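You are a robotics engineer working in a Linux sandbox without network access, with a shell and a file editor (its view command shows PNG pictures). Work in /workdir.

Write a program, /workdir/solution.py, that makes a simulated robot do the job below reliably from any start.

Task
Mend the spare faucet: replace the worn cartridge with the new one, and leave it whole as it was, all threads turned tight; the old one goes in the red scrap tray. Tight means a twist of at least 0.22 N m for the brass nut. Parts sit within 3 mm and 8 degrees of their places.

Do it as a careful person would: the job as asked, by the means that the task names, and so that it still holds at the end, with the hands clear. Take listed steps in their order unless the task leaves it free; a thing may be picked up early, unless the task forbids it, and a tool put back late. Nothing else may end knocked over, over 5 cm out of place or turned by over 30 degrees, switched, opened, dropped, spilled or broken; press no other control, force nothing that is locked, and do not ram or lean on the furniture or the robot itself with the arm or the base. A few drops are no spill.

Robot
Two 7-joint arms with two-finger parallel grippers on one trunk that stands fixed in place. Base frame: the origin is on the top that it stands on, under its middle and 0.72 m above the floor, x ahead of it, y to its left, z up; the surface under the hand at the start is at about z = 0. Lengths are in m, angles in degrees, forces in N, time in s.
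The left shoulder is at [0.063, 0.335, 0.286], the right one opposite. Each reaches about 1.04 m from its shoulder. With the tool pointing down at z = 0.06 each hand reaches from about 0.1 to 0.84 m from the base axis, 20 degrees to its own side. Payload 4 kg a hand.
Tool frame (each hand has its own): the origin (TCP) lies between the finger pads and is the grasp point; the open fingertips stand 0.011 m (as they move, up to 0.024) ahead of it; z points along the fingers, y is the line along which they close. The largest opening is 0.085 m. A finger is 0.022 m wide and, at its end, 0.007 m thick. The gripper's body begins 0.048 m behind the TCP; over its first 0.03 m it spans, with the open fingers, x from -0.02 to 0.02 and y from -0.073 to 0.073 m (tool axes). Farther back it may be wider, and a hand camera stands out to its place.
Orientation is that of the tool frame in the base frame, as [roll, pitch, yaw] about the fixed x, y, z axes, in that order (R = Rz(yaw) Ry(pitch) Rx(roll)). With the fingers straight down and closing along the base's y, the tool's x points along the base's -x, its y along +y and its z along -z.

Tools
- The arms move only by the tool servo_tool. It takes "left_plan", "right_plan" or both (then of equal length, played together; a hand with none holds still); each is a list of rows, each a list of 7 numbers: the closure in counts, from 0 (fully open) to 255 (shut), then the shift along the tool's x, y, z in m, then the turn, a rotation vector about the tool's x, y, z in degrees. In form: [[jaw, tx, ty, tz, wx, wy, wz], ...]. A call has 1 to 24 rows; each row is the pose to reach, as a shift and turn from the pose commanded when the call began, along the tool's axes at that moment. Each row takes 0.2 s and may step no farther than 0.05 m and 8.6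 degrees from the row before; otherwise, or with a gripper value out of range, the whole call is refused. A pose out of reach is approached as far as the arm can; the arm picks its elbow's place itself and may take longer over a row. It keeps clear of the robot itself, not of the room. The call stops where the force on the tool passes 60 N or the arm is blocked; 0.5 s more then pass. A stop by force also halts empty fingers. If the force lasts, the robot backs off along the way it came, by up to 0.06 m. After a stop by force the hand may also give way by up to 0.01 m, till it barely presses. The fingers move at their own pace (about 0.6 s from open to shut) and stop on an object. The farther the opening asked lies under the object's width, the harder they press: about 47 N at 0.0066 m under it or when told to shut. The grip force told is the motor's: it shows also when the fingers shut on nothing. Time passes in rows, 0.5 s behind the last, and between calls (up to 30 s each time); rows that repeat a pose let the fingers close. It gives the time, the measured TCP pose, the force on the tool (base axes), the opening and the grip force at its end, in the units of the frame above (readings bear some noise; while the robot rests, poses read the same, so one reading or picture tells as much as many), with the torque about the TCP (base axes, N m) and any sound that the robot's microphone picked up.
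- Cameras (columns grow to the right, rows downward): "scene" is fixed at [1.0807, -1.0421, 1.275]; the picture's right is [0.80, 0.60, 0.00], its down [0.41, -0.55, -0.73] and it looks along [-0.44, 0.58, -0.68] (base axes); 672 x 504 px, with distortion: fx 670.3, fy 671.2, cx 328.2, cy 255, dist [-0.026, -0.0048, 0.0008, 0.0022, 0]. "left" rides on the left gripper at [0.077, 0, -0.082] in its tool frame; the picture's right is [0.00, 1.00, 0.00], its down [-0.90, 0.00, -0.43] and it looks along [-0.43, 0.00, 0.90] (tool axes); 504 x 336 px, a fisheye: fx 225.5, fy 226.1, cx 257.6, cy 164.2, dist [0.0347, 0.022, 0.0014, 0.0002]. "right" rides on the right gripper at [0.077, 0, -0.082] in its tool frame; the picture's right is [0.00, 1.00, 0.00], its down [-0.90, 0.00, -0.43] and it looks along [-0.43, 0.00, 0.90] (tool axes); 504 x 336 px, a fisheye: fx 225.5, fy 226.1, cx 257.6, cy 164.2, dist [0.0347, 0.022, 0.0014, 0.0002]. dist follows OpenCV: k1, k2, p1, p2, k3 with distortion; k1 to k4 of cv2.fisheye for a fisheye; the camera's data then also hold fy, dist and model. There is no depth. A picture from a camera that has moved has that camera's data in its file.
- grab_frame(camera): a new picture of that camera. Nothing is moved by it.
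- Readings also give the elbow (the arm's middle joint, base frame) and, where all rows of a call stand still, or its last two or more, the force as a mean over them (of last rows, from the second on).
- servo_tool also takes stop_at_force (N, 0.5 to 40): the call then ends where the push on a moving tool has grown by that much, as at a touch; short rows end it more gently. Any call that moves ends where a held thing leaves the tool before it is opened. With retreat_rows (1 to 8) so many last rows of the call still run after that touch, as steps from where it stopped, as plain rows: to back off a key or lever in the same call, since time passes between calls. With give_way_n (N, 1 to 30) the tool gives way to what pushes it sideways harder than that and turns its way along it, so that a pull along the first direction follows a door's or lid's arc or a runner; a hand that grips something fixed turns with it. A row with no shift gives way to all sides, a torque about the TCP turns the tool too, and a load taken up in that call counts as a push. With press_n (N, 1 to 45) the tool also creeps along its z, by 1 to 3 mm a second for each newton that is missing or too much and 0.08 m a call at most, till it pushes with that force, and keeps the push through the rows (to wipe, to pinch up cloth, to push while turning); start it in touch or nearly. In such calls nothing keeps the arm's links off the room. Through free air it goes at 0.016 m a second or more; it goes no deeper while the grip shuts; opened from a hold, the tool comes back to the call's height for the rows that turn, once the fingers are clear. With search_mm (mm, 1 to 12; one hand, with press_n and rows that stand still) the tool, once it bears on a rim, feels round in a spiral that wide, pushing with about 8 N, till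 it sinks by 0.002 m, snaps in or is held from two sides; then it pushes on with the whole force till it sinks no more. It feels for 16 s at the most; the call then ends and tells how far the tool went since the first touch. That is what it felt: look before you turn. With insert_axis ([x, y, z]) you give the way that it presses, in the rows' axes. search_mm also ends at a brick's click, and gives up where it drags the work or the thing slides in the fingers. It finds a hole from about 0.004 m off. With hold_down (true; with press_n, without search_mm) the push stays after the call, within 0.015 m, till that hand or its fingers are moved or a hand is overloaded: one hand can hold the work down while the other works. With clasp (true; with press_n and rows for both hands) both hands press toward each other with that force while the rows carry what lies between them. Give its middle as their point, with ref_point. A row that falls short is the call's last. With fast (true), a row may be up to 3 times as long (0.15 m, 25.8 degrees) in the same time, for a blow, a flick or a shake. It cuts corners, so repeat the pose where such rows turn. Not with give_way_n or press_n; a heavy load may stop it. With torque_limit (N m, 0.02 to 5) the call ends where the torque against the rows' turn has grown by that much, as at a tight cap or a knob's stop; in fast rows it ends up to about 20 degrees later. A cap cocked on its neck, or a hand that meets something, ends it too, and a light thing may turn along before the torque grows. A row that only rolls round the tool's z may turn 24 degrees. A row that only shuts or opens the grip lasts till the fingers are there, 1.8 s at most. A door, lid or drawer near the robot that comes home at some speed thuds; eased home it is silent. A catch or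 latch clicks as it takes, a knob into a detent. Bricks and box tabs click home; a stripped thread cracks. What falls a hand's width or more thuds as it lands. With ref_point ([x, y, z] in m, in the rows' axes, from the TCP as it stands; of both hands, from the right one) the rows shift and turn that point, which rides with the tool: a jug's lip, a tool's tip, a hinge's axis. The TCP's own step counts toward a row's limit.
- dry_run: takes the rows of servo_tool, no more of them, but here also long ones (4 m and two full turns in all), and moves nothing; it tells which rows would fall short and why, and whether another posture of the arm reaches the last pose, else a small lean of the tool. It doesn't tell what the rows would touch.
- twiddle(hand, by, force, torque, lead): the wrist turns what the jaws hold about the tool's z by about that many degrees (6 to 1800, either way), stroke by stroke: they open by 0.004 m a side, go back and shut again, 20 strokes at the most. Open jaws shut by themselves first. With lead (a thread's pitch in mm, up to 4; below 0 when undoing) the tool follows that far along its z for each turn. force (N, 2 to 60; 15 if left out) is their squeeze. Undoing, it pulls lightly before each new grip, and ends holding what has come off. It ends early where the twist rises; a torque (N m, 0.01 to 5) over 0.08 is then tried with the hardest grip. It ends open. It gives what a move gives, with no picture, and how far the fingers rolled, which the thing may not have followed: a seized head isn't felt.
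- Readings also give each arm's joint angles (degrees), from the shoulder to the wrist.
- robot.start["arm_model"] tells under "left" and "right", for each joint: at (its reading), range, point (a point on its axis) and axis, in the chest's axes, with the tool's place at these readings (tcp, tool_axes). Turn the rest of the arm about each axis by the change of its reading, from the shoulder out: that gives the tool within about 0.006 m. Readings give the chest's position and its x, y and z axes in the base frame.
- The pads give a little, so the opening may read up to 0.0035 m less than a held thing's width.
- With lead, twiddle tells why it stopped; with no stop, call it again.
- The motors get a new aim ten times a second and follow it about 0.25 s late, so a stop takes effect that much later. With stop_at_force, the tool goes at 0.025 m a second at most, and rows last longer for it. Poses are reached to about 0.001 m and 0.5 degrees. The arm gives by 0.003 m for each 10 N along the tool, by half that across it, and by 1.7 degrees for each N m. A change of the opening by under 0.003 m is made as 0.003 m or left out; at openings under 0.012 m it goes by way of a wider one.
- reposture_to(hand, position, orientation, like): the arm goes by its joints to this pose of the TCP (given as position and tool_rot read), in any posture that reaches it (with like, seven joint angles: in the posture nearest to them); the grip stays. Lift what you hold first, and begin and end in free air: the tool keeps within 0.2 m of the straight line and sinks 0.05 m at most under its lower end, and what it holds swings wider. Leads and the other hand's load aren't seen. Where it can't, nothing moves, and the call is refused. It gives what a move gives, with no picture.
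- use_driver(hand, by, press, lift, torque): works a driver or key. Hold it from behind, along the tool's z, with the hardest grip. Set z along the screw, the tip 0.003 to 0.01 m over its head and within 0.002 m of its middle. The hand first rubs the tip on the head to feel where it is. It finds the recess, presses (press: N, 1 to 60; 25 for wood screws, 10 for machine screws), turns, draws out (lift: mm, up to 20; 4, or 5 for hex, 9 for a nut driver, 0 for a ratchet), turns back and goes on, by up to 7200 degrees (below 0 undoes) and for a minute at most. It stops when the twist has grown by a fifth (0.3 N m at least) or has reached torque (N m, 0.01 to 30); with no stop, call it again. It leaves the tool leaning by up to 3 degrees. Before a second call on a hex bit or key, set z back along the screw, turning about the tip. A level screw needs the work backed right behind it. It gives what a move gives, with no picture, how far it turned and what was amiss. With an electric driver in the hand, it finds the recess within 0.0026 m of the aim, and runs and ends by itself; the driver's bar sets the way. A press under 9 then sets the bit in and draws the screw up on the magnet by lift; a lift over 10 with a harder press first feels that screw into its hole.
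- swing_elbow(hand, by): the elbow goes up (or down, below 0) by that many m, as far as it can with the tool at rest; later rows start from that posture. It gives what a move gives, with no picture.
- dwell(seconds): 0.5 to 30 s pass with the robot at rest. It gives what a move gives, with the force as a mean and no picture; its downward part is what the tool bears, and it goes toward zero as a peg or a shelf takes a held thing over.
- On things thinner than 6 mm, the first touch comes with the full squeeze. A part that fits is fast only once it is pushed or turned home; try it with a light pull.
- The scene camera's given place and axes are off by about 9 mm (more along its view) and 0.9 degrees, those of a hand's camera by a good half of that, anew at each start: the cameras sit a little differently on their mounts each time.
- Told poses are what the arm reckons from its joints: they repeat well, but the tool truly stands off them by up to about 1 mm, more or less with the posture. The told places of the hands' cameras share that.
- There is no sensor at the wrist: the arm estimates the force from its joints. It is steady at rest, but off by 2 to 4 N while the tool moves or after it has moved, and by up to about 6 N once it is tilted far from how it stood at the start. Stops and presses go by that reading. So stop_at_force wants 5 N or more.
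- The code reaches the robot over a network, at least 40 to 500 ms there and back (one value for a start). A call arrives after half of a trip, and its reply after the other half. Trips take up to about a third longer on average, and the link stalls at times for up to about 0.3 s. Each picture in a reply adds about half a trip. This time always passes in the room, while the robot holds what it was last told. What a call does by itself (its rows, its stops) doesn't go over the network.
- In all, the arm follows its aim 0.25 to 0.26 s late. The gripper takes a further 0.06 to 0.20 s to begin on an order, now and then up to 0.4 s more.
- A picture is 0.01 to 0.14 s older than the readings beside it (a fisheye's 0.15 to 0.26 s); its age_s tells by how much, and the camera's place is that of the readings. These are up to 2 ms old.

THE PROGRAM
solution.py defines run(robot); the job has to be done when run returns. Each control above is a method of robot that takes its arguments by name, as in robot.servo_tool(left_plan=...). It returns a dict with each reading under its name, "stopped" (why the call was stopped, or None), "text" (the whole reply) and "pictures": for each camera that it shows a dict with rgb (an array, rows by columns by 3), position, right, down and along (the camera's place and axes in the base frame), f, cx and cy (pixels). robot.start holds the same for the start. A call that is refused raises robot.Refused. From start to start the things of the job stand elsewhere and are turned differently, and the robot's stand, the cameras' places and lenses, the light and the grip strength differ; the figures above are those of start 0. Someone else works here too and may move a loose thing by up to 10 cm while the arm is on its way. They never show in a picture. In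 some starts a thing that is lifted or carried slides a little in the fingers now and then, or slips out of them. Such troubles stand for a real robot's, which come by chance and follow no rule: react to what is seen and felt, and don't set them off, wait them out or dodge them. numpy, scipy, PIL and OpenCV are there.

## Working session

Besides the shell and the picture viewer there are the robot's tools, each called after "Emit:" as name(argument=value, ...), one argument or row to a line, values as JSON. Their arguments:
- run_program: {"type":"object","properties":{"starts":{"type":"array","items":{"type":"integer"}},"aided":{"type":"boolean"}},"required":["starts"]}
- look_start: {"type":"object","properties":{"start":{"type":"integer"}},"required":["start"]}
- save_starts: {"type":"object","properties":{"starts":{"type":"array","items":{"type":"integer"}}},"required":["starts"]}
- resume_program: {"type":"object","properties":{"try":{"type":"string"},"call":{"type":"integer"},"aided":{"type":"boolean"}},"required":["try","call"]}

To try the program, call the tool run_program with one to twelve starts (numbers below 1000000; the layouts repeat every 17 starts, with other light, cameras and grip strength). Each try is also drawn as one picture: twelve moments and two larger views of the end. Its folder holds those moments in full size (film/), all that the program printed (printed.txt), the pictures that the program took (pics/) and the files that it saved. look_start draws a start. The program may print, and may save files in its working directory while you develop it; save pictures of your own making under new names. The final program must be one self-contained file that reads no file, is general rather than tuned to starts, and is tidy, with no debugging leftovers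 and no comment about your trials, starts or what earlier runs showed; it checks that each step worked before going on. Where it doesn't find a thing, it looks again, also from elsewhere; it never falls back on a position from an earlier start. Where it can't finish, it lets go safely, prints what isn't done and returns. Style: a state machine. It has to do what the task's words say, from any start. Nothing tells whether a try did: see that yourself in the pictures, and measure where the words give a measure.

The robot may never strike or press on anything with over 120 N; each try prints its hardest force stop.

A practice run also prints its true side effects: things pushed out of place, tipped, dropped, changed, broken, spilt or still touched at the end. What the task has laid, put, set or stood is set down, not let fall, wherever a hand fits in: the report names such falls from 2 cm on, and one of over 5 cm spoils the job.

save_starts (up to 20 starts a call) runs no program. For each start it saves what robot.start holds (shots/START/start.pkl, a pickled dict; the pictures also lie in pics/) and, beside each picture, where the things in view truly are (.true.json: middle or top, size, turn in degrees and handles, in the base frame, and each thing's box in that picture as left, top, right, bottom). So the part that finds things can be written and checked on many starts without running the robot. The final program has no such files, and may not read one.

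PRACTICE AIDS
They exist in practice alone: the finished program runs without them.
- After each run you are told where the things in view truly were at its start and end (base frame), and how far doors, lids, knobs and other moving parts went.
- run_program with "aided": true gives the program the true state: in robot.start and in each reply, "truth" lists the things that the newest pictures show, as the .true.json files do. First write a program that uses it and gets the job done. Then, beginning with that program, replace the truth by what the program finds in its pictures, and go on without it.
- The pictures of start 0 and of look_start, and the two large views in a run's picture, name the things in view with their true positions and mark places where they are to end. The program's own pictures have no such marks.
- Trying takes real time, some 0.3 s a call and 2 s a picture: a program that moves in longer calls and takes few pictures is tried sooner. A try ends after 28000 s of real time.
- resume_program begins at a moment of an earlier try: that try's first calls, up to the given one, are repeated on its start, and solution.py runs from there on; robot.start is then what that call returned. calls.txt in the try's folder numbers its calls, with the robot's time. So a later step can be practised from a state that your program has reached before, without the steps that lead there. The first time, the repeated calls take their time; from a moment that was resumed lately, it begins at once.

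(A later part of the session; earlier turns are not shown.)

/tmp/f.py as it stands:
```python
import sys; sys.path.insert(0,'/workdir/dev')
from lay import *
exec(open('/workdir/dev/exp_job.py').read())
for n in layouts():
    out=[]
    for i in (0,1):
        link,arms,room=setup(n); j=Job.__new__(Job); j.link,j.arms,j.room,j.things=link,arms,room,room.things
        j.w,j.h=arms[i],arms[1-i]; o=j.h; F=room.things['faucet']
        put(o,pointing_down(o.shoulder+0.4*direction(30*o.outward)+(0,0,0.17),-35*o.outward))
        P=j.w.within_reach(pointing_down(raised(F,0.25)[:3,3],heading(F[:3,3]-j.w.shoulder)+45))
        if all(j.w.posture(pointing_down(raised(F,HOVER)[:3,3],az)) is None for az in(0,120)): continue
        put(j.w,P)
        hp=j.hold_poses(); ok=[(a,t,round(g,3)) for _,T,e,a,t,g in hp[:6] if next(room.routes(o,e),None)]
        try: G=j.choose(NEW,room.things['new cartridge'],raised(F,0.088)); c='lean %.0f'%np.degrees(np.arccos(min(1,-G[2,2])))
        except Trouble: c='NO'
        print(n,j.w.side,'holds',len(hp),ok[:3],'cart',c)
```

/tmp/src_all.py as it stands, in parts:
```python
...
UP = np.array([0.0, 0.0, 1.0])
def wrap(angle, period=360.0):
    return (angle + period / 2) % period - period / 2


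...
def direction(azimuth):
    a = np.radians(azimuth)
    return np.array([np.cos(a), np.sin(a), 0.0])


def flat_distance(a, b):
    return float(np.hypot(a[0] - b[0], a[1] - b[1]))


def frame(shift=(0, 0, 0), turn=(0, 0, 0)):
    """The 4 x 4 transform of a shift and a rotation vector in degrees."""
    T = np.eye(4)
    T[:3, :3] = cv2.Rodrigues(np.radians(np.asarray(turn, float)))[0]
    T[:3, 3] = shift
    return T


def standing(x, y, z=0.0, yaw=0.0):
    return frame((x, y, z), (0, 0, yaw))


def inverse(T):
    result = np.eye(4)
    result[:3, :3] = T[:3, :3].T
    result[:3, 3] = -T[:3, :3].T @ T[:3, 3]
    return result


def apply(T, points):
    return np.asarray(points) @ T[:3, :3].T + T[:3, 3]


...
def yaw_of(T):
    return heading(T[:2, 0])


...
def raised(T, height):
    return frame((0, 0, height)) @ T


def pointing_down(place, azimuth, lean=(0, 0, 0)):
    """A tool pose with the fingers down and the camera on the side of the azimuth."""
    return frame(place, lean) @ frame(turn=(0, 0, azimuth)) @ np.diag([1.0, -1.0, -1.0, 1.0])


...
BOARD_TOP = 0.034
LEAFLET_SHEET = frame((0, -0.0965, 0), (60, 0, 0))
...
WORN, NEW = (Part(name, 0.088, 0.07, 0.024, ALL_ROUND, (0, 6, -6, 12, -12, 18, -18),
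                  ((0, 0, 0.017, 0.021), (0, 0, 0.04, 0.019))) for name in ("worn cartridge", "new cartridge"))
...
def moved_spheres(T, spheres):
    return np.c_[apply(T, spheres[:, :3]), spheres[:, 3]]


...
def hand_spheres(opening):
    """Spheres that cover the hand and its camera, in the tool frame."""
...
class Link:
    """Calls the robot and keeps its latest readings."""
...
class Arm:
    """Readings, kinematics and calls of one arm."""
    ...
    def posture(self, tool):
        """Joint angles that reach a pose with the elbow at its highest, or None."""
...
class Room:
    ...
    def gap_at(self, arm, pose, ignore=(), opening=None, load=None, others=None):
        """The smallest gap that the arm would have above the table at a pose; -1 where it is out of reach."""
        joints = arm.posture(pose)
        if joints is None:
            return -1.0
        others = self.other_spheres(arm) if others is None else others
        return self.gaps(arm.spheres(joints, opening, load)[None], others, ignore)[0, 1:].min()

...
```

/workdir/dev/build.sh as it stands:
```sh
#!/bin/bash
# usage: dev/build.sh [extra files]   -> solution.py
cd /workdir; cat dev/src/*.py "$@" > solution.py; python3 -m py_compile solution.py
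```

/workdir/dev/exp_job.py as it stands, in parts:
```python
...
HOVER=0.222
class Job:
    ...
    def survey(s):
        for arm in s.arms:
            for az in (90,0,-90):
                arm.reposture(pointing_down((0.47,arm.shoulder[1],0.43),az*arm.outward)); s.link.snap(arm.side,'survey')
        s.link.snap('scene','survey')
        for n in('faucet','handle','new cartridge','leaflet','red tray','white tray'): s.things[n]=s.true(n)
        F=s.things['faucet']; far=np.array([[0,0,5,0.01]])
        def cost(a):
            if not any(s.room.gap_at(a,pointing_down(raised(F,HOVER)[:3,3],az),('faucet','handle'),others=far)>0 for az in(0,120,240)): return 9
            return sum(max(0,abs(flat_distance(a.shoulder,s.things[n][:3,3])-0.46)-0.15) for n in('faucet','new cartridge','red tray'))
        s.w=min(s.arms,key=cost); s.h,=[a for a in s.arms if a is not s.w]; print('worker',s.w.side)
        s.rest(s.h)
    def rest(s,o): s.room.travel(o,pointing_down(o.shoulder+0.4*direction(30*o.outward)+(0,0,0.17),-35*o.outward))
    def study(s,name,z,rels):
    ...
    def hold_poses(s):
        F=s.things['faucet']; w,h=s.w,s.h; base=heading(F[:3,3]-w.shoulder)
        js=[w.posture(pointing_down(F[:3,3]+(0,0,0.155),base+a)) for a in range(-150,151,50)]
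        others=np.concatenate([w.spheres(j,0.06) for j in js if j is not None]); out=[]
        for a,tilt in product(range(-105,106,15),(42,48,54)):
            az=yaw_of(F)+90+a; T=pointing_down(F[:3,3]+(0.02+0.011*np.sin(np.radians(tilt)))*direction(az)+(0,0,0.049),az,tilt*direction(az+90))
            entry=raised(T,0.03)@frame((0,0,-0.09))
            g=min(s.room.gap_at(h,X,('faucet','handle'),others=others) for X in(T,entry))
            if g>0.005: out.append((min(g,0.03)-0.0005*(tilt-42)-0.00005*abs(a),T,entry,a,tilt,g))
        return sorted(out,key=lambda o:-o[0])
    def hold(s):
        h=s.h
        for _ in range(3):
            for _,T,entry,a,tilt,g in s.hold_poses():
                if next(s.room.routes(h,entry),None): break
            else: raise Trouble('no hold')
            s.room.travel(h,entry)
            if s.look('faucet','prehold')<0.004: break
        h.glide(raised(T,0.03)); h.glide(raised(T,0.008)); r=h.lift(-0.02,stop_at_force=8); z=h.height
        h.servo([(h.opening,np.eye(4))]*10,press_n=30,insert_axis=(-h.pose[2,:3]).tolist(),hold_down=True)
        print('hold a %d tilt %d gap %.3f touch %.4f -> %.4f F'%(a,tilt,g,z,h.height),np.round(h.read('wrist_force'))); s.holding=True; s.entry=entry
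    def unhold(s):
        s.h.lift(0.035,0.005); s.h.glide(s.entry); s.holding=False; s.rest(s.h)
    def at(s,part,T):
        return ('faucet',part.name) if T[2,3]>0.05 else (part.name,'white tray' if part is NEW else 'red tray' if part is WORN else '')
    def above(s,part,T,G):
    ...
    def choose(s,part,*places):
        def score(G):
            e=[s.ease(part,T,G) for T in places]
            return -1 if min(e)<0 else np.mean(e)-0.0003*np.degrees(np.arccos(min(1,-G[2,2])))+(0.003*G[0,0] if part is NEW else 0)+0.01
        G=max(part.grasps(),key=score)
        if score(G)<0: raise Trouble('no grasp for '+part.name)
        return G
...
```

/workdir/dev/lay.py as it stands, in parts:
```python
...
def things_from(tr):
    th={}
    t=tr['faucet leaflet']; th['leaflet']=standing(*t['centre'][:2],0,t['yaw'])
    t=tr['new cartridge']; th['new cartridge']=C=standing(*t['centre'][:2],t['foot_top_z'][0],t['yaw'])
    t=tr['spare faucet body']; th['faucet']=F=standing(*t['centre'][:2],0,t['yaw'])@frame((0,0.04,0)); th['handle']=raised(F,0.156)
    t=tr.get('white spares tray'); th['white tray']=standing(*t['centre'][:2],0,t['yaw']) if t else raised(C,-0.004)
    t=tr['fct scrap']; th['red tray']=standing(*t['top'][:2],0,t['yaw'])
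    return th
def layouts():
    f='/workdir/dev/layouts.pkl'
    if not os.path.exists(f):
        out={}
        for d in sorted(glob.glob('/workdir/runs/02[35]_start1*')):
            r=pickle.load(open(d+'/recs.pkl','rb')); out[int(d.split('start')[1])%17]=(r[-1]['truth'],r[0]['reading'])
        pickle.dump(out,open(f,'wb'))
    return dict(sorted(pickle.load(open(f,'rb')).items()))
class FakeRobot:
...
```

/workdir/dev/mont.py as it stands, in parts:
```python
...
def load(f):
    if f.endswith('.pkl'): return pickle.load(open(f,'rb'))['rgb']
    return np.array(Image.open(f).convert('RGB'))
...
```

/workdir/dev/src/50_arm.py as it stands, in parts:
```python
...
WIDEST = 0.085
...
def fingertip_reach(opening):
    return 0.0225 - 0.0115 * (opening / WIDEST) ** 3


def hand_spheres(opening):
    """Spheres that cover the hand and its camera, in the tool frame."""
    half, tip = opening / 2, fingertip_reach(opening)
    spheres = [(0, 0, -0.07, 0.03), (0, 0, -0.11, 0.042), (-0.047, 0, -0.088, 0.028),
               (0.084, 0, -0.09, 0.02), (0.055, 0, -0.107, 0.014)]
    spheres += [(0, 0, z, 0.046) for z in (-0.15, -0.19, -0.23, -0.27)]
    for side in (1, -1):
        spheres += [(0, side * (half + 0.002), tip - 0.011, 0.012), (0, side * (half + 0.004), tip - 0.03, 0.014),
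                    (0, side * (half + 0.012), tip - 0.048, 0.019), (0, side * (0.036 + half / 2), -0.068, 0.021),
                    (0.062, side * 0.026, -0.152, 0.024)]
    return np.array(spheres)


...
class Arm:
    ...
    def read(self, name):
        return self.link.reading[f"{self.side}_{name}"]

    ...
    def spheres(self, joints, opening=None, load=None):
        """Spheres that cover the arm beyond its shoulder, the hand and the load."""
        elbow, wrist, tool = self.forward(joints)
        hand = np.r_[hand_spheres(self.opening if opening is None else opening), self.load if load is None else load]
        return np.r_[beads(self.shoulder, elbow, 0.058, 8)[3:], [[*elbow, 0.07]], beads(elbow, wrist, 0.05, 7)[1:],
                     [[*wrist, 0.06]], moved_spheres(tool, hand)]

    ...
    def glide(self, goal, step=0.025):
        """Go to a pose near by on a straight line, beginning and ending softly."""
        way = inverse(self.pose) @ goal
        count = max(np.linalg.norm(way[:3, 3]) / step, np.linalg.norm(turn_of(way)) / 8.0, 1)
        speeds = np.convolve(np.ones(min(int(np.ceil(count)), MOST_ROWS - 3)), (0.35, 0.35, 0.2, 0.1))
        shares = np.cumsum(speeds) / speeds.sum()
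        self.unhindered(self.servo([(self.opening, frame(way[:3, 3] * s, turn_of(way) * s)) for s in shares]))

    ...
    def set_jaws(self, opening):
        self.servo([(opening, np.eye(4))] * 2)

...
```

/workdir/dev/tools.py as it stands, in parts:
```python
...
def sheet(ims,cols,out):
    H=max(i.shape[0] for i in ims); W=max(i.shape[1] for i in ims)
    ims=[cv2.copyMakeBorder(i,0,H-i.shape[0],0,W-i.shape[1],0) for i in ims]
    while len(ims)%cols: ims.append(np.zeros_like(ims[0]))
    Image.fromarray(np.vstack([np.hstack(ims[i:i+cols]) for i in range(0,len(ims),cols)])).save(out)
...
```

View /tmp/a.png

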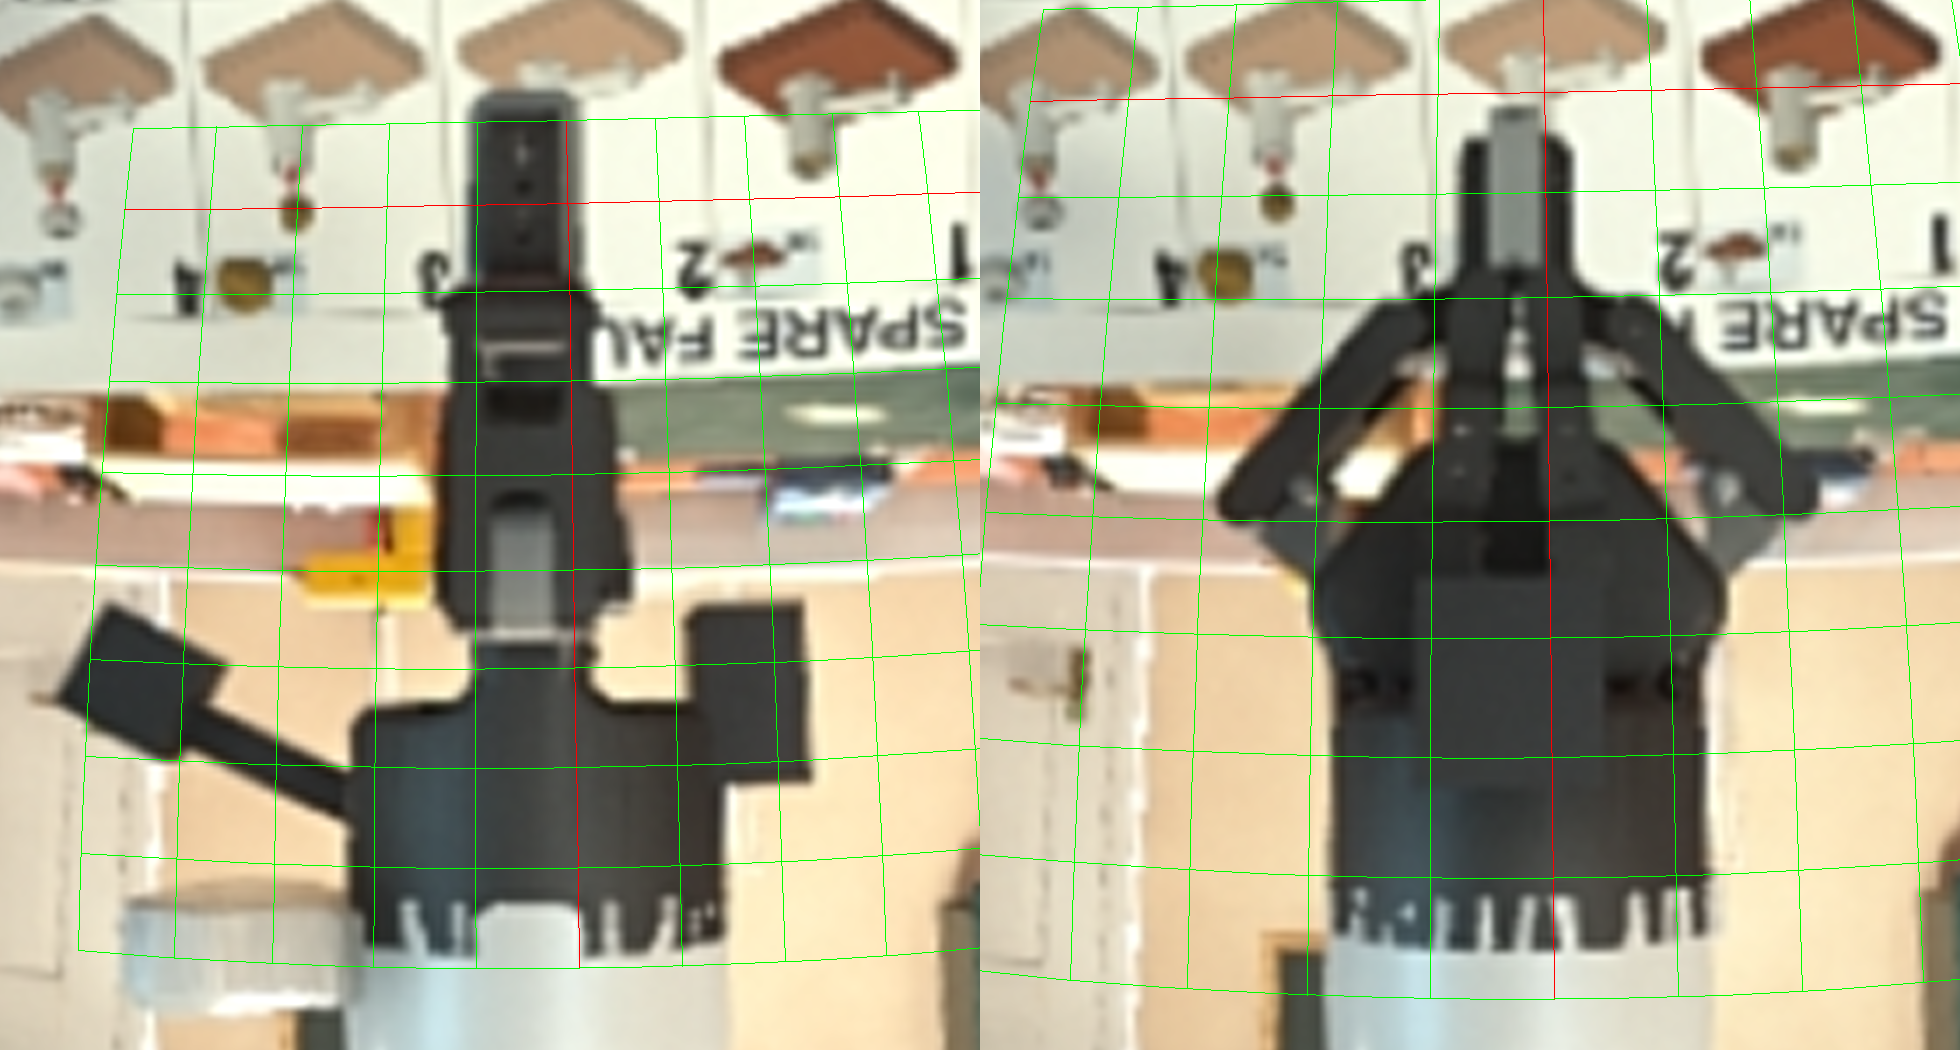

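```bash
cd /workdir; python3 - <<'E'
import re
p='dev/src/50_arm.py'; s=open(p).read()
s=s.replace("(-0.047, 0, -0.088, 0.028)","(-0.045, 0, -0.092, 0.026)"); open(p,'w').write(s)
p='dev/exp_job.py'; s=open(p).read()
s=s.replace("w.spheres(j,0.06)","w.spheres(j,0.052)").replace("(42,48,54)","(48,54,42,60)")
s=s.replace("T=pointing_down(F[:3,3]+(0.02+0.011*np.sin(np.radians(tilt)))*direction(az)+(0,0,0.049),az,tilt*direction(az+90))","T=pointing_down(F[:3,3]+0.035*direction(az)+(0,0,BOARD_TOP),az,tilt*direction(az+90))@frame((-0.011,0,-fingertip_reach(0.07)))")
s=s.replace("s.room.gap_at(h,X,('faucet','handle'),others=others)","s.room.gap_at(h,X,('faucet','handle'),0.07,others=others)")
s=s.replace("min(g,0.03)-0.0005*(tilt-42)","min(g,0.03)-0.0012*abs(tilt-48)")
s=s.replace("        h.glide(raised(T,0.03));","        h.set_jaws(0.07); h.glide(raised(T,0.03));")
s=s.replace("press_n=30,insert_axis=(-h","press_n=38,insert_axis=(-h")
s=s.replace("s.h.glide(s.entry);","s.h.glide(s.entry); s.h.set_jaws(WIDEST);")
s=s.replace("return ('faucet',part.name) if T[2,3]>0.05","return ('faucet',part.name,'handle' if s.things.get('handle',np.eye(4))[2,3]>0.1 else '') if T[2,3]>0.05")
open(p,'w').write(s)
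E
time python3 /tmp/f.py
```

```text
0 left holds 6 [(105, 48, np.float64(0.009)), (105, 54, np.float64(0.006)), (105, 60, np.float64(0.006))] cart lean 0
0 right holds 11 [(60, 54, np.float64(0.021)), (90, 60, np.float64(0.034)), (90, 54, np.float64(0.021))] cart lean 6
1 left holds 11 [(-75, 60, np.float64(0.035)), (-75, 54, np.float64(0.022)), (-90, 60, np.float64(0.033))] cart lean 18
1 right holds 13 [(30, 60, np.float64(0.033)), (45, 60, np.float64(0.034)), (30, 54, np.float64(0.021))] cart lean 0
2 left holds 13 [(-45, 60, np.float64(0.034)), (-60, 60, np.float64(0.033)), (-45, 54, np.float64(0.022))] cart lean 18
2 right holds 6 [(75, 60, np.float64(0.033)), (60, 54, np.float64(0.021)), (75, 54, np.float64(0.021))] cart lean 0
3 right holds 9 [(105, 60, np.float64(0.033)), (75, 54, np.float64(0.021)), (15, 48, np.float64(0.009))] cart lean 0
4 left holds 9 [(-15, 60, np.float64(0.03)), (-30, 60, np.float64(0.032)), (-15, 54, np.float64(0.02))] cart lean 0
4 right holds 8 [(90, 60, np.float64(0.033)), (105, 60, np.float64(0.035)), (75, 54, np.float64(0.021))] cart NO
5 right holds 19 [(15, 60, np.float64(0.029)), (15, 54, np.float64(0.021)), (0, 48, np.float64(0.009))] cart lean 0
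6 left holds 14 [(0, 60, np.float64(0.034)), (-15, 60, np.float64(0.033)), (15, 60, np.float64(0.033))] cart NO
6 right holds 7 [(105, 54, np.float64(0.021)), (105, 60, np.float64(0.026)), (60, 48, np.float64(0.009))] cart lean 12
7 left holds 10 [(75, 60, np.float64(0.033)), (75, 54, np.float64(0.021)), (90, 54, np.float64(0.021))] cart lean 6
7 right holds 4 [(-45, 54, np.float64(0.022)), (-45, 48, np.float64(0.01))] cart NO
8 left holds 12 [(75, 60, np.float64(0.034)), (90, 60, np.float64(0.033)), (75, 54, np.float64(0.021))] cart lean 0
8 right holds 12 [(75, 60, np.float64(0.033)), (90, 60, np.float64(0.035)), (60, 54, np.float64(0.021))] cart lean 0
9 left holds 10 [(-75, 60, np.float64(0.033)), (-90, 60, np.float64(0.033)), (-105, 60, np.float64(0.033))] cart lean 12
9 right holds 10 [(45, 60, np.float64(0.033)), (30, 60, np.float64(0.029)), (30, 54, np.float64(0.021))] cart lean 0
10 right holds 12 [(75, 60, np.float64(0.033)), (90, 60, np.float64(0.034)), (105, 60, np.float64(0.033))] cart lean 0
11 left holds 12 [(105, 60, np.float64(0.033)), (105, 54, np.float64(0.021)), (30, 48, np.float64(0.009))] cart lean 0
11 right holds 23 [(0, 54, np.float64(0.022)), (0, 48, np.float64(0.01)), (-30, 48, np.float64(0.01))] cart lean 0
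12 right holds 13 [(75, 60, np.float64(0.033)), (90, 60, np.float64(0.034)), (60, 54, np.float64(0.021))] cart lean 6
13 left holds 6 [(105, 60, np.float64(0.033)), (105, 54, np.float64(0.021)), (90, 54, np.float64(0.017))] cart lean 0
13 right holds 1 [] cart lean 18
14 right holds 12 [(75, 60, np.float64(0.033)), (60, 54, np.float64(0.022)), (90, 60, np.float64(0.033))] cart lean 6
15 right holds 27 [(0, 60, np.float64(0.029)), (30, 60, np.float64(0.033)), (0, 54, np.float64(0.021))] cart lean 12
16 right holds 7 [(90, 60, np.float64(0.034)), (90, 54, np.float64(0.021)), (105, 54, np.float64(0.021))] cart lean 12
real	0m16.218s
user	0m16.186s
sys	0m0.212s
```

```bash
cd /workdir; python3 - <<'E'
p='dev/exp_job.py'; s=open(p).read()
s=s.replace("min(g,0.03)-0.0012*abs(tilt-48)","min(g,0.02)-0.0005*abs(tilt-54)").replace("(48,54,42,60)","(54,48,60)")
a=s.index("        def cost(a):"); b=s.index("        s.rest(s.h)\n    def rest")
s=s[:a]+'''        def merit(a):
            s.w=a; s.h,=[x for x in s.arms if x is not a]
            if not any(a.posture(pointing_down(raised(F,HOVER)[:3,3],az)) is not None for az in(0,120,240)): return -9
            hp=s.hold_poses()
            try: G=s.choose(NEW,s.things['new cartridge'],raised(F,0.088))
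            except Trouble: return -5
            return (hp[0][0] if hp else -1)-0.0005*np.degrees(np.arccos(min(1,-G[2,2])))-0.01*abs(flat_distance(a.shoulder,F[:3,3])-0.45)
        s.w=max(s.arms,key=merit); s.h,=[a for a in s.arms if a is not s.w]; print('worker',s.w.side)
'''+s[b:]
open(p,'w').write(s)
E
dev/build.sh dev/exp_job.py
```

```text
(no output)
```

Emit:
run_program(
  starts=[119],
  aided=true,
)

```text
start 119: the program ran to its end; ended at 317 s after 163 calls; force stops 0; side effects: fct body is still touched; fct nut is still touched; picture: runs/027_start119/film.png
truly, at the start (base frame, m): spare faucet body middle [0.559, -0.135, 0.066], turned -25.0 degrees; new cartridge middle [0.165, -0.122, 0.045], turned 6.0 degrees; chrome dome middle [0.576, -0.098, 0.143], turned -25.0 degrees; chrome handle middle [0.561, -0.13, 0.173], turned -25.0 degrees; fct scrap top [0.343, -0.167, 0.004], turned 87.0 degrees; faucet leaflet middle [0.364, 0.235, 0.133], turned -20.0 degrees; red scrap tray middle [0.343, -0.167, 0.018], turned 87.0 degrees
truly, at the end (base frame, m): spare faucet body middle [0.56, -0.133, 0.066], turned -26.0 degrees; new cartridge middle [0.165, -0.122, 0.045], turned 6.0 degrees; brass nut middle [0.576, -0.097, 0.199], turned -25.0 degrees; chrome dome middle [0.221, 0.101, 0.011], turned -41.0 degrees; chrome handle middle [0.634, 0.032, 0.017], turned 77.0 degrees; worn cartridge middle [0.579, -0.098, 0.129], turned -26.0 degrees; fct scrap top [0.343, -0.167, 0.004], turned 87.0 degrees; red scrap tray middle [0.343, -0.167, 0.018], turned 87.0 degrees; faucet leaflet middle [0.364, 0.235, 0.133], turned -20.0 degrees; white spares tray middle [0.164, -0.123, 0.006], turned 6.0 degrees
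truly, parts that move: first nail slides from 0 (shut) to 17 (open) mm: 0 at the start, 0 to 0 on the way, 0 at the end
worker left
hold a 105 tilt 54 gap 0.006 touch 0.0527 -> 0.0517 F [-10.  -6.  41.]
pull handle i 13 peak 14 rise 0.0000 holderF 38 z 0.1787 F [  6.  -4. -14.] w 0.0419 
   heard pop t 114.0
   SLID handle lifted [-0.9  0.1  2.2] w 0.0419 t 114.0 True
  set handle dz 0.0010 at [0.6  0.04]
   heard pop t 156.3
pull dome i 2 peak 7 rise 0.0060 holderF 38 z 0.1612 F [ 2.  2. -0.] w 0.0504 
  set dome dz 0.0001 at [0.22 0.1 ]
unscrew 9 0.0/-7 0.0/-5 0.0/-4 3.3/-2
TROUBLE no spot
```

```bash
cd /workdir; sed -n 28,62p runs/027_start119/calls.txt | cut -c1-220
```

```text
28 79.5 s servo_tool
29 80.8 s servo_tool
30 82.5 s servo_tool
31 85.1 s servo_tool
32 91.9 s reposture_to
33 92.0 s grab_frame
34 93.2 s servo_tool
35 94.5 s servo_tool
36 96.9 s servo_tool
37 98.8 s servo_tool
38 99.7 s servo_tool
39 100.7 s servo_tool
40 101.7 s servo_tool
41 102.6 s servo_tool
42 103.6 s servo_tool
43 104.5 s servo_tool
44 105.5 s servo_tool
45 106.5 s servo_tool
46 107.4 s servo_tool
47 108.4 s servo_tool
48 109.4 s servo_tool
49 110.3 s servo_tool
50 111.3 s servo_tool
51 112.2 s servo_tool
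52 114.0 s servo_tool
53 114.0 s grab_frame
54 119.5 s reposture_to
55 121.1 s reposture_to
56 121.2 s grab_frame
57 123.0 s servo_tool
58 125.3 s servo_tool
59 126.6 s servo_tool
60 128.5 s servo_tool
61 129.7 s servo_tool
62 129.8 s grab_frame
```

View /workdir/runs/027_start119/film.png

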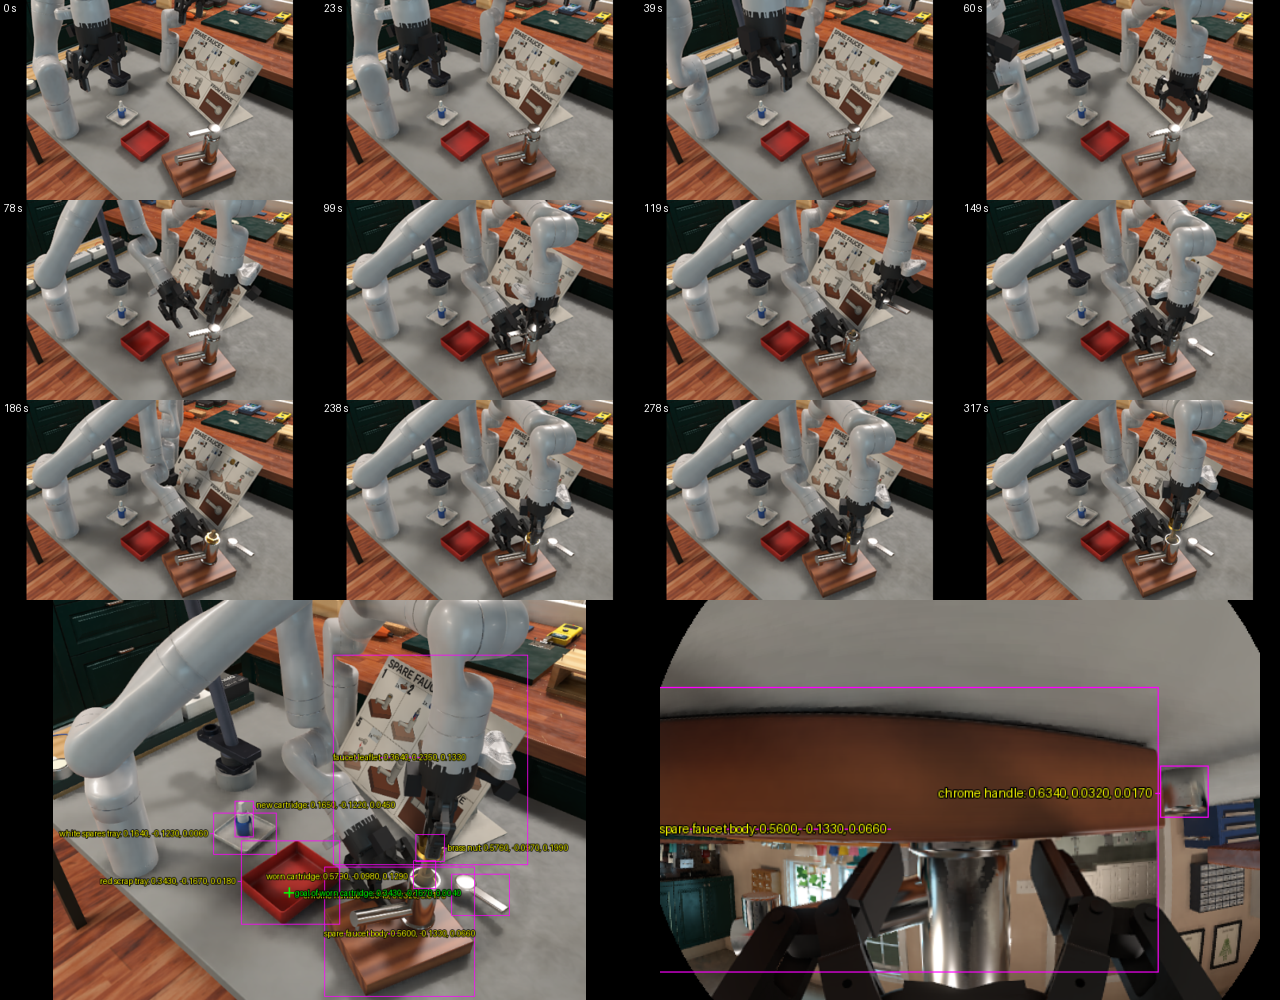

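```bash
cd /workdir; cat > dev/src/30_view.py <<'E'


# ---------------------------------------------------------------- pictures

FISHEYE_LIMIT = np.radians(64)


def ramp(values, low, high):
    return np.clip((values - low) / (high - low), 0, 1)


def sample(image, pixels):
    """The image's values at pixels of any shape."""
    flat = np.nan_to_num(pixels, nan=-9).clip(-9, 9999).reshape(-1, 2).astype(np.float32)
    rows = np.resize(flat, (-(-len(flat) // 1000), 1000, 2))
    values = cv2.remap(image, rows, None, cv2.INTER_LINEAR, borderMode=cv2.BORDER_REPLICATE)
    return values.reshape(-1, *image.shape[2:])[:len(flat)].reshape(pixels.shape[:-1] + image.shape[2:])


class View:
    """A picture, its camera's pose, and maps of what its colours stand for."""

    def __init__(self, picture):
        self.picture = picture
        self.told = frame(picture["position"])
        self.told[:3, :3] = Rotation.from_matrix(np.c_[picture["right"], picture["down"], picture["along"]]).as_matrix()
        self.camera = self.told
        self.clear = np.ones(picture["rgb"].shape[:2], np.float32)
        self.rgb = self.balanced(picture["rgb"].astype(np.float32))
        self.maps = self.colour_maps()

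    @staticmethod
    def balanced(rgb):
        """The picture scaled so that the table, the commonest neutral surface, is (1, 1, 1)."""
        pixels = rgb[::3, ::3].reshape(-1, 3)
        pixels = pixels[(pixels.min(axis=1) > 80) & (pixels.max(axis=1) < 1.5 * pixels.min(axis=1))]
        if len(pixels) < 50:
            return rgb / 170
        tint = np.log(pixels / pixels.mean(axis=1, keepdims=True))
        usual = np.linalg.norm(tint - np.median(tint, axis=0), axis=1)
        return rgb / np.median(pixels[usual <= np.median(usual)], axis=0)

    def colour_maps(self):
        red, green, blue = np.log(cv2.GaussianBlur(self.rgb, (0, 0), 0.7) + 0.04).transpose(2, 0, 1)
        warm, cool, light = red - green, blue - green, self.rgb.mean(axis=2)
        return {
            "grey": ramp(np.hypot(warm, cool), 0.2, 0.12) * ramp(light, 0.3, 0.45),
            "wood": ramp(warm, 0.12, 0.25) * ramp(cool + 0.2 * warm, 0.02, -0.06) * ramp(cool + 1.6 * warm, -0.2, 0.0),
            "red": ramp(warm, 0.25, 0.5) * ramp(cool + 0.2 * warm, -0.04, 0.06),
            "blue": ramp(blue - red, 0.2, 0.5) * ramp(cool, 0.1, 0.25) * ramp(self.rgb[..., 2], 0.25, 0.4),
            "brass": ramp(cool, -0.25, -0.5) * ramp(cool + 1.6 * warm, 0.0, -0.2),
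        }

    def project(self, points, camera=None):
        """Pixels of points; NaN for those that the lens does not take in."""
        camera = self.camera if camera is None else camera
        x, y, z = np.moveaxis((points - camera[:3, 3]) @ camera[:3, :3], -1, 0)
        k = self.picture["dist"]
        if self.picture["model"] == "fisheye":
            radius = np.hypot(x, y) + 1e-9
            angle = np.arctan2(radius, z)
            scale = angle * np.polyval([*k[::-1], 1], angle ** 2) / radius
            scale = np.where(angle < FISHEYE_LIMIT, scale, np.nan)
            u, v = x * scale, y * scale
        else:
            z = np.where(z > np.hypot(x, y), z, np.nan)
            x, y = x / z, y / z
            r2 = x * x + y * y
            scale = np.polyval([k[4], k[1], k[0], 1], r2)
            u = x * scale + 2 * k[2] * x * y + k[3] * (r2 + 2 * x * x)
            v = y * scale + 2 * k[3] * x * y + k[2] * (r2 + 2 * y * y)
        return np.stack([self.picture["f"] * u + self.picture["cx"], self.picture["fy"] * v + self.picture["cy"]], -1)

    def hide(self, spheres):
        """Mark what lies behind these spheres as not seen."""
        turn = np.linspace(0, 2 * np.pi, 12, endpoint=False)[:, None]
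        for *centre, radius in spheres:
            sight = centre - self.camera[:3, 3]
            if np.linalg.norm(sight) > 1.5 * radius:
                across = np.linalg.svd(sight[None])[2][1:]
                outline = self.project(centre + 1.1 * radius * (np.cos(turn) * across[0] + np.sin(turn) * across[1]))
                outline = outline[~np.isnan(outline[:, 0])]
                if len(outline) > 2:
                    cv2.fillConvexPoly(self.clear, cv2.convexHull(outline.round().astype(np.int32)), 0)

    def sees(self, pixels):
        height, width = self.clear.shape
        inside = np.all((pixels > 2) & (pixels < (width - 3, height - 3)), axis=-1)
        return inside & (sample(self.clear, pixels) > 0.5)
E
cat > /tmp/g.py <<'E'
import sys; sys.path.insert(0,'/workdir/dev')
from tools import *
from lay import *
def views(path,tags,cams=None):
    out=[]
    for r in pickle.load(open(path,'rb')):
        if r['tag'] in tags:
            v=View(r['picture']); link=Link(FakeRobot({**layouts()[0][1],**r['reading']})); 
            for s in('left','right'):
                a=Arm(link,s); a.opening=min(WIDEST,a.width); S=a.spheres(a.joints)
                if s==r['camera']:
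                    S=moved_spheres(a.pose,hand_spheres(a.opening)); S=S[(apply(inverse(a.pose),S[:,:3])[:,0]<0.03)&(apply(inverse(a.pose),S[:,:3])[:,2]>-0.08)&(apply(inverse(a.pose),S[:,:3])[:,0]>-0.03)]
                v.hide(S)
            v.rec=r; out.append(v)
    return out
if __name__=='__main__':
    ims=[]
    for p in sys.argv[1:]:
        for v in views(f'/workdir/runs/{p}/recs.pkl',('survey',))[3:7:]:
            m=v.maps; c=m['grey'][...,None]*(150,150,150)+m['wood'][...,None]*(0,160,0)+m['red'][...,None]*(255,0,0)+m['blue'][...,None]*(0,0,255)+m['brass'][...,None]*(255,255,0)
            c=c*(0.3+0.7*v.clear[...,None])
            ims+=[cv2.resize(np.vstack([(v.rgb*150).clip(0,255),c.clip(0,255)]).astype(np.uint8),(400,540))]
    sheet(ims,4,'/tmp/a.png')
E
cp /tmp/g.py dev/vw.py; python3 dev/vw.py 025_start110 025_start113
```

```text
(no output)
```

View /tmp/a.png

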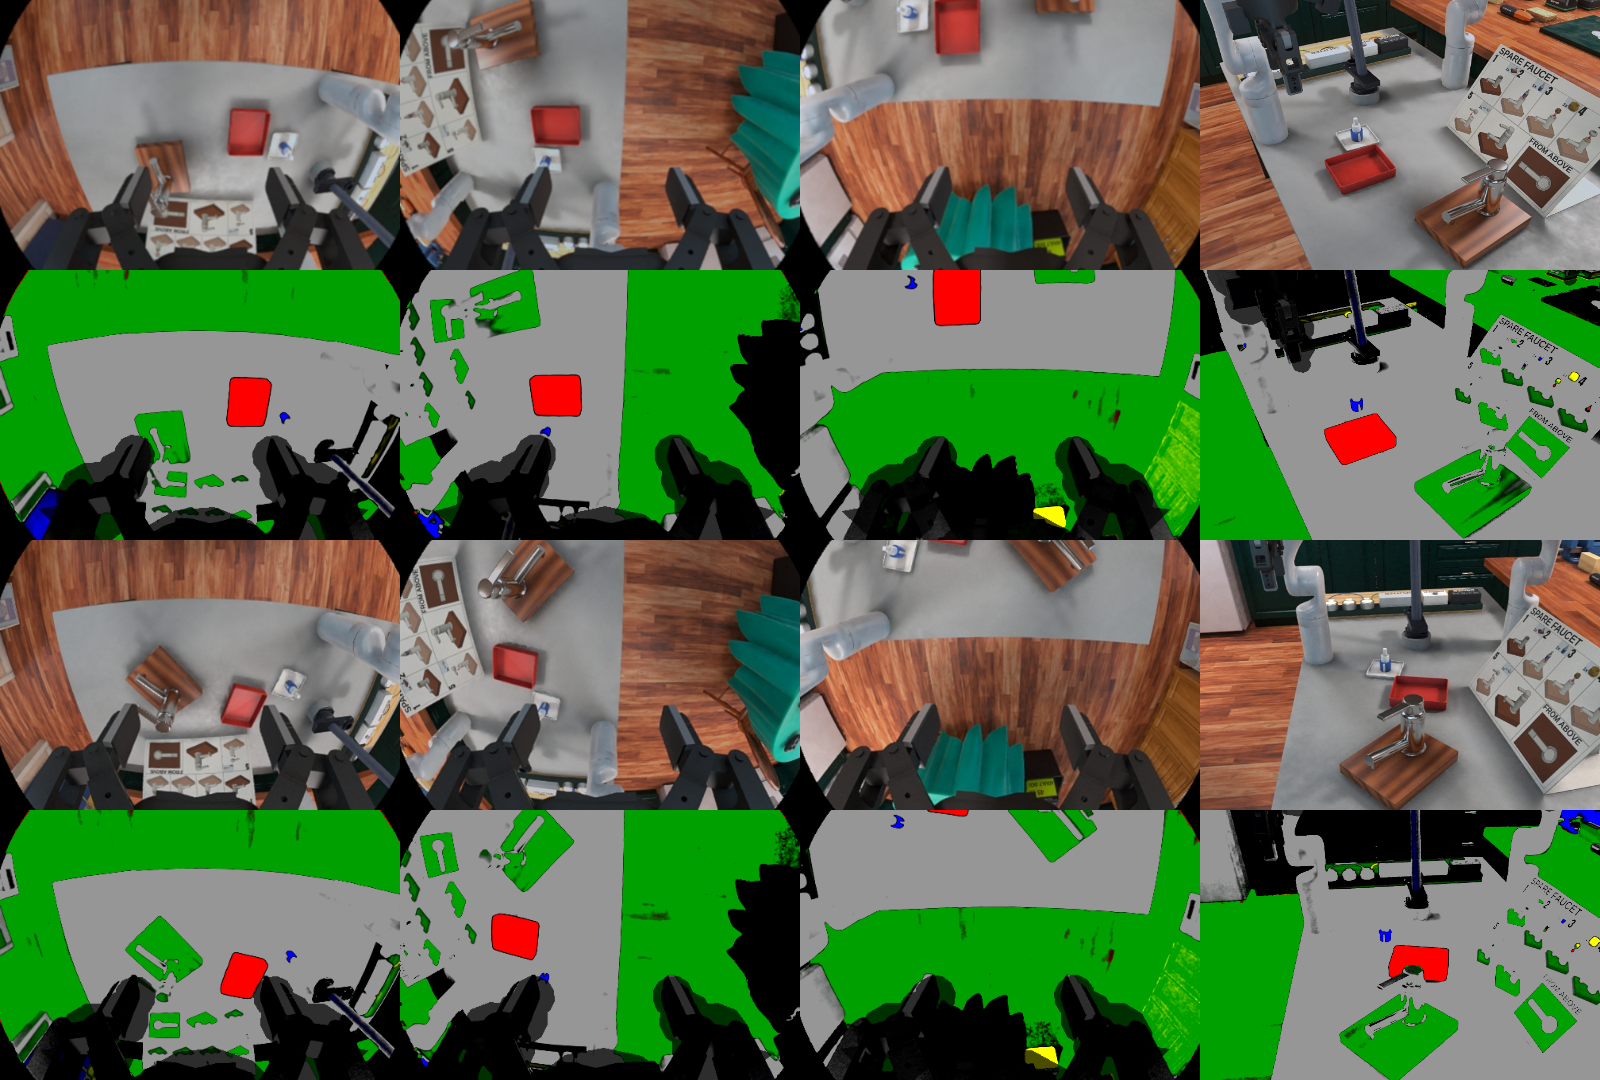

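```bash
cd /workdir; cat > dev/src/35_search.py <<'E'


# ---------------------------------------------------------------- searching the table

def spots(xs, ys, z):
    return np.array([(x, y, z) for x in xs for y in ys])


def border(half_x, half_y, z, centre_y=0.0):
    """The four sides of a rectangle, each as points."""
    xs, ys = np.linspace(-0.7, 0.7, 4) * half_x, np.linspace(-0.7, 0.7, 4) * half_y + centre_y
    return [spots([side * half_x], ys, z) for side in (1, -1)] + \
           [spots(xs, [centre_y + side * half_y], z) for side in (1, -1)]


def circle(radius, z, count=12, start=0.0):
    return np.array([radius * direction(a) + z * UP for a in start + np.arange(count) * 360 / count])


def on_leaflet(*millimetres):
    return apply(LEAFLET_SHEET, np.c_[np.array(millimetres) / 1000, np.zeros(len(millimetres))])


# A pattern is a list of (colour, points); a thing stands where all of its groups of points show their colours.
PATTERNS = {
    "faucet": [("wood", side) for side in border(0.066, 0.086, BOARD_TOP, -0.04)]
              + [("grey", side) for side in border(0.105, 0.125, 0.017, -0.04)],
    "red tray": [("red", side) for side in border(0.064, 0.049, 0.025)] + [("red", spots([-0.02, 0.02], [0], 0.025))]
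                + [("grey", side) for side in border(0.094, 0.079, 0.025)],
    "new cartridge": [("blue", circle(0.012, z, 6)) for z in (0.017, 0.034)] + [("grey", circle(0.042, 0.017))],
    "leaflet": [("wood", on_leaflet(*product((80, 130, 180), (26, 105)))),
                ("wood", on_leaflet((-25, 38), (10, 50), (-65, 50), (-150, 38))),
                ("wood", on_leaflet((-150, 170), (-45, 170), (55, 170), (155, 170))),
                ("grey", on_leaflet((-100, 38), (-100, 170), (50, 38), (50, 105), (-190, 105), (-60, 105), (20, 105))),
                ("grey", on_leaflet((5, 170), (105, 170), (-100, 230), (0, 230), (100, 230), (200, 230)))],
}


class Mosaic:
    """What several views show on level planes over a part of the table."""

    def __init__(self, views, low, high, cell):
        self.views, self.cell = views, cell
        self.xs, self.ys = (np.arange(a, b, cell) for a, b in zip(low, high))
        self.layers = {}

    def layer(self, colour, z):
        """For each cell, the share of the views that show this colour there."""
        key = colour, round(z, 3)
        if key not in self.layers:
            points = np.stack([*np.meshgrid(self.xs, self.ys, indexing="ij"), np.full((len(self.xs), len(self.ys)), z)], -1)
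            total, weights = np.zeros((2, *points.shape[:2]), np.float32)
            for view in self.views:
                pixels = view.project(points)
                sight = view.camera[:3, 3] - points
                weight = view.sees(pixels) * np.clip(sight[..., 2] / np.linalg.norm(sight, axis=-1), 0, 1) ** 2
                total += weight * sample(view.maps[colour], pixels)
                weights += weight
            self.layers[key] = (total + 0.002) / (weights + 0.01)
        return self.layers[key]

    def shifted(self, colour, point):
        layer = self.layer(colour, point[2])
        move = np.float32([[1, 0, -point[1] / self.cell], [0, 1, -point[0] / self.cell]])
        return cv2.warpAffine(layer, move, layer.shape[::-1], borderValue=0.2)

    def best(self, pattern, yaws, foot=0.0):
        """The pose at which a pattern fits best, and how well (0 to 1)."""
        found = -1.0, None
        for yaw in yaws:
            groups = [np.mean([self.shifted(colour, point) for point in apply(standing(0, 0, foot, yaw), points)], axis=0)
                      for colour, points in pattern]
            scores = np.exp(np.mean(np.log(np.array(groups) + 0.02), axis=0))
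            i, j = np.unravel_index(scores.argmax(), scores.shape)
            if scores[i, j] > found[0]:
                found = float(scores[i, j]), standing(self.xs[i], self.ys[j], foot, yaw)
        return found

    def free_spots(self, margin):
        """Places with bare table all round them."""
        bare = np.pad(self.layer("grey", 0.0) > 0.7, 1).astype(np.uint8)
        room = cv2.distanceTransform(bare, cv2.DIST_L2, 5)[1:-1, 1:-1] * self.cell
        return np.array([(self.xs[i], self.ys[j], 0.0) for i, j in np.argwhere(room > margin)])
E
cat > /tmp/s.py <<'E'
import sys,time; sys.path.insert(0,'/workdir/dev')
from vw import *
ims=[]
for d in sorted(glob.glob('/workdir/runs/02[35]_start1*')):
    t0=time.time(); V=views(d+'/recs.pkl',('survey',)); th=things_from(V[-1].rec['truth'])
    M=Mosaic(V,(-0.25,-0.9),(1.1,0.9),0.01); line=d[-3:]
    for n,yaws,per,foot in(('faucet',range(0,180,6),180,0),('red tray',range(0,180,6),180,0),('new cartridge',[0],1,0.004),('leaflet',range(0,360,4),360,0)):
        s,T=M.best(PATTERNS[n],yaws,foot); c=(0,-0.04,0) if n=='faucet' else (0,0,0)
        line+=' | %s %.2f %3.0f %3.0f'%(n[:3],s,1000*flat_distance(apply(T,c),apply(th[n],c)),wrap(yaw_of(T)-yaw_of(th[n]),per))
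    print(line,'%.1fs'%(time.time()-t0))
    g=M.layer('grey',0); im=np.dstack([g*200]*3)
    for p in M.free_spots(0.06): im[int(round((p[0]+0.25)*100)),int(round((p[1]+0.9)*100))]=(0,200,0)
    ims.append(cv2.resize(im.astype(np.uint8)[::-1,::-1],None,fx=1.5,fy=1.5))
sheet(ims,6,'/tmp/a.png')
E
python3 /tmp/s.py
```

```text
100 | fau 0.92   3  -2 | red 0.94   4  -1 | new 0.64  11   0 | lea 0.69 556 -70 0.7s
101 | fau 0.92   4  -1 | red 0.92   3  -1 | new 0.57  12   0 | lea 0.68 574  30 0.8s
102 | fau 0.93   1  -5 | red 0.95   8   3 | new 0.63   5  -0 | lea 0.67 731  20 0.8s
103 | fau 0.82  11   3 | red 0.87   3   5 | new 0.68  10   0 | lea 0.66 683  14 0.9s
104 | fau 0.86  10   2 | red 0.90  13   1 | new 0.55  19   0 | lea 0.68 993 -99 0.8s
105 | fau 0.91   2  -3 | red 0.97   2   3 | new 0.54   5   0 | lea 0.68 548  83 0.8s
106 | fau 0.84  13  -1 | red 0.91   5  -6 | new 0.51   5   0 | lea 0.65 610  -6 0.8s
107 | fau 0.88   5   1 | red 0.90   5  -2 | new 0.48   9   0 | lea 0.66 636  -7 0.8s
108 | fau 0.91   4  -1 | red 0.95   8   6 | new 0.48  11   0 | lea 0.64 824  80 0.9s
109 | fau 0.95   6   2 | red 0.97   4   3 | new 0.60   6   0 | lea 0.66 737 -28 0.8s
110 | fau 0.89   4   0 | red 0.94   4   1 | new 0.50  12   0 | lea 0.69 658   3 0.8s
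111 | fau 0.91   3  -5 | red 0.94   5  -1 | new 0.52  14  -0 | lea 0.71   4   0 0.8s
112 | fau 0.87  14   0 | red 0.97   9   1 | new 0.49  23   0 | lea 0.66 546   2 0.8s
113 | fau 0.91   4  -5 | red 0.92   1  -4 | new 0.65   7   0 | lea 0.66 640  -6 0.8s
114 | fau 0.96   7  -3 | red 0.91   5  -1 | new 0.61  12   0 | lea 0.66 583 -12 0.8s
115 | fau 0.95   3   2 | red 0.99   3   1 | new 0.55   0   0 | lea 0.67 738 -18 0.8s
116 | fau 0.57 303  15 | red 0.70   7   2 | new 0.65   7   0 | lea 0.66 627  -8 0.8s
```

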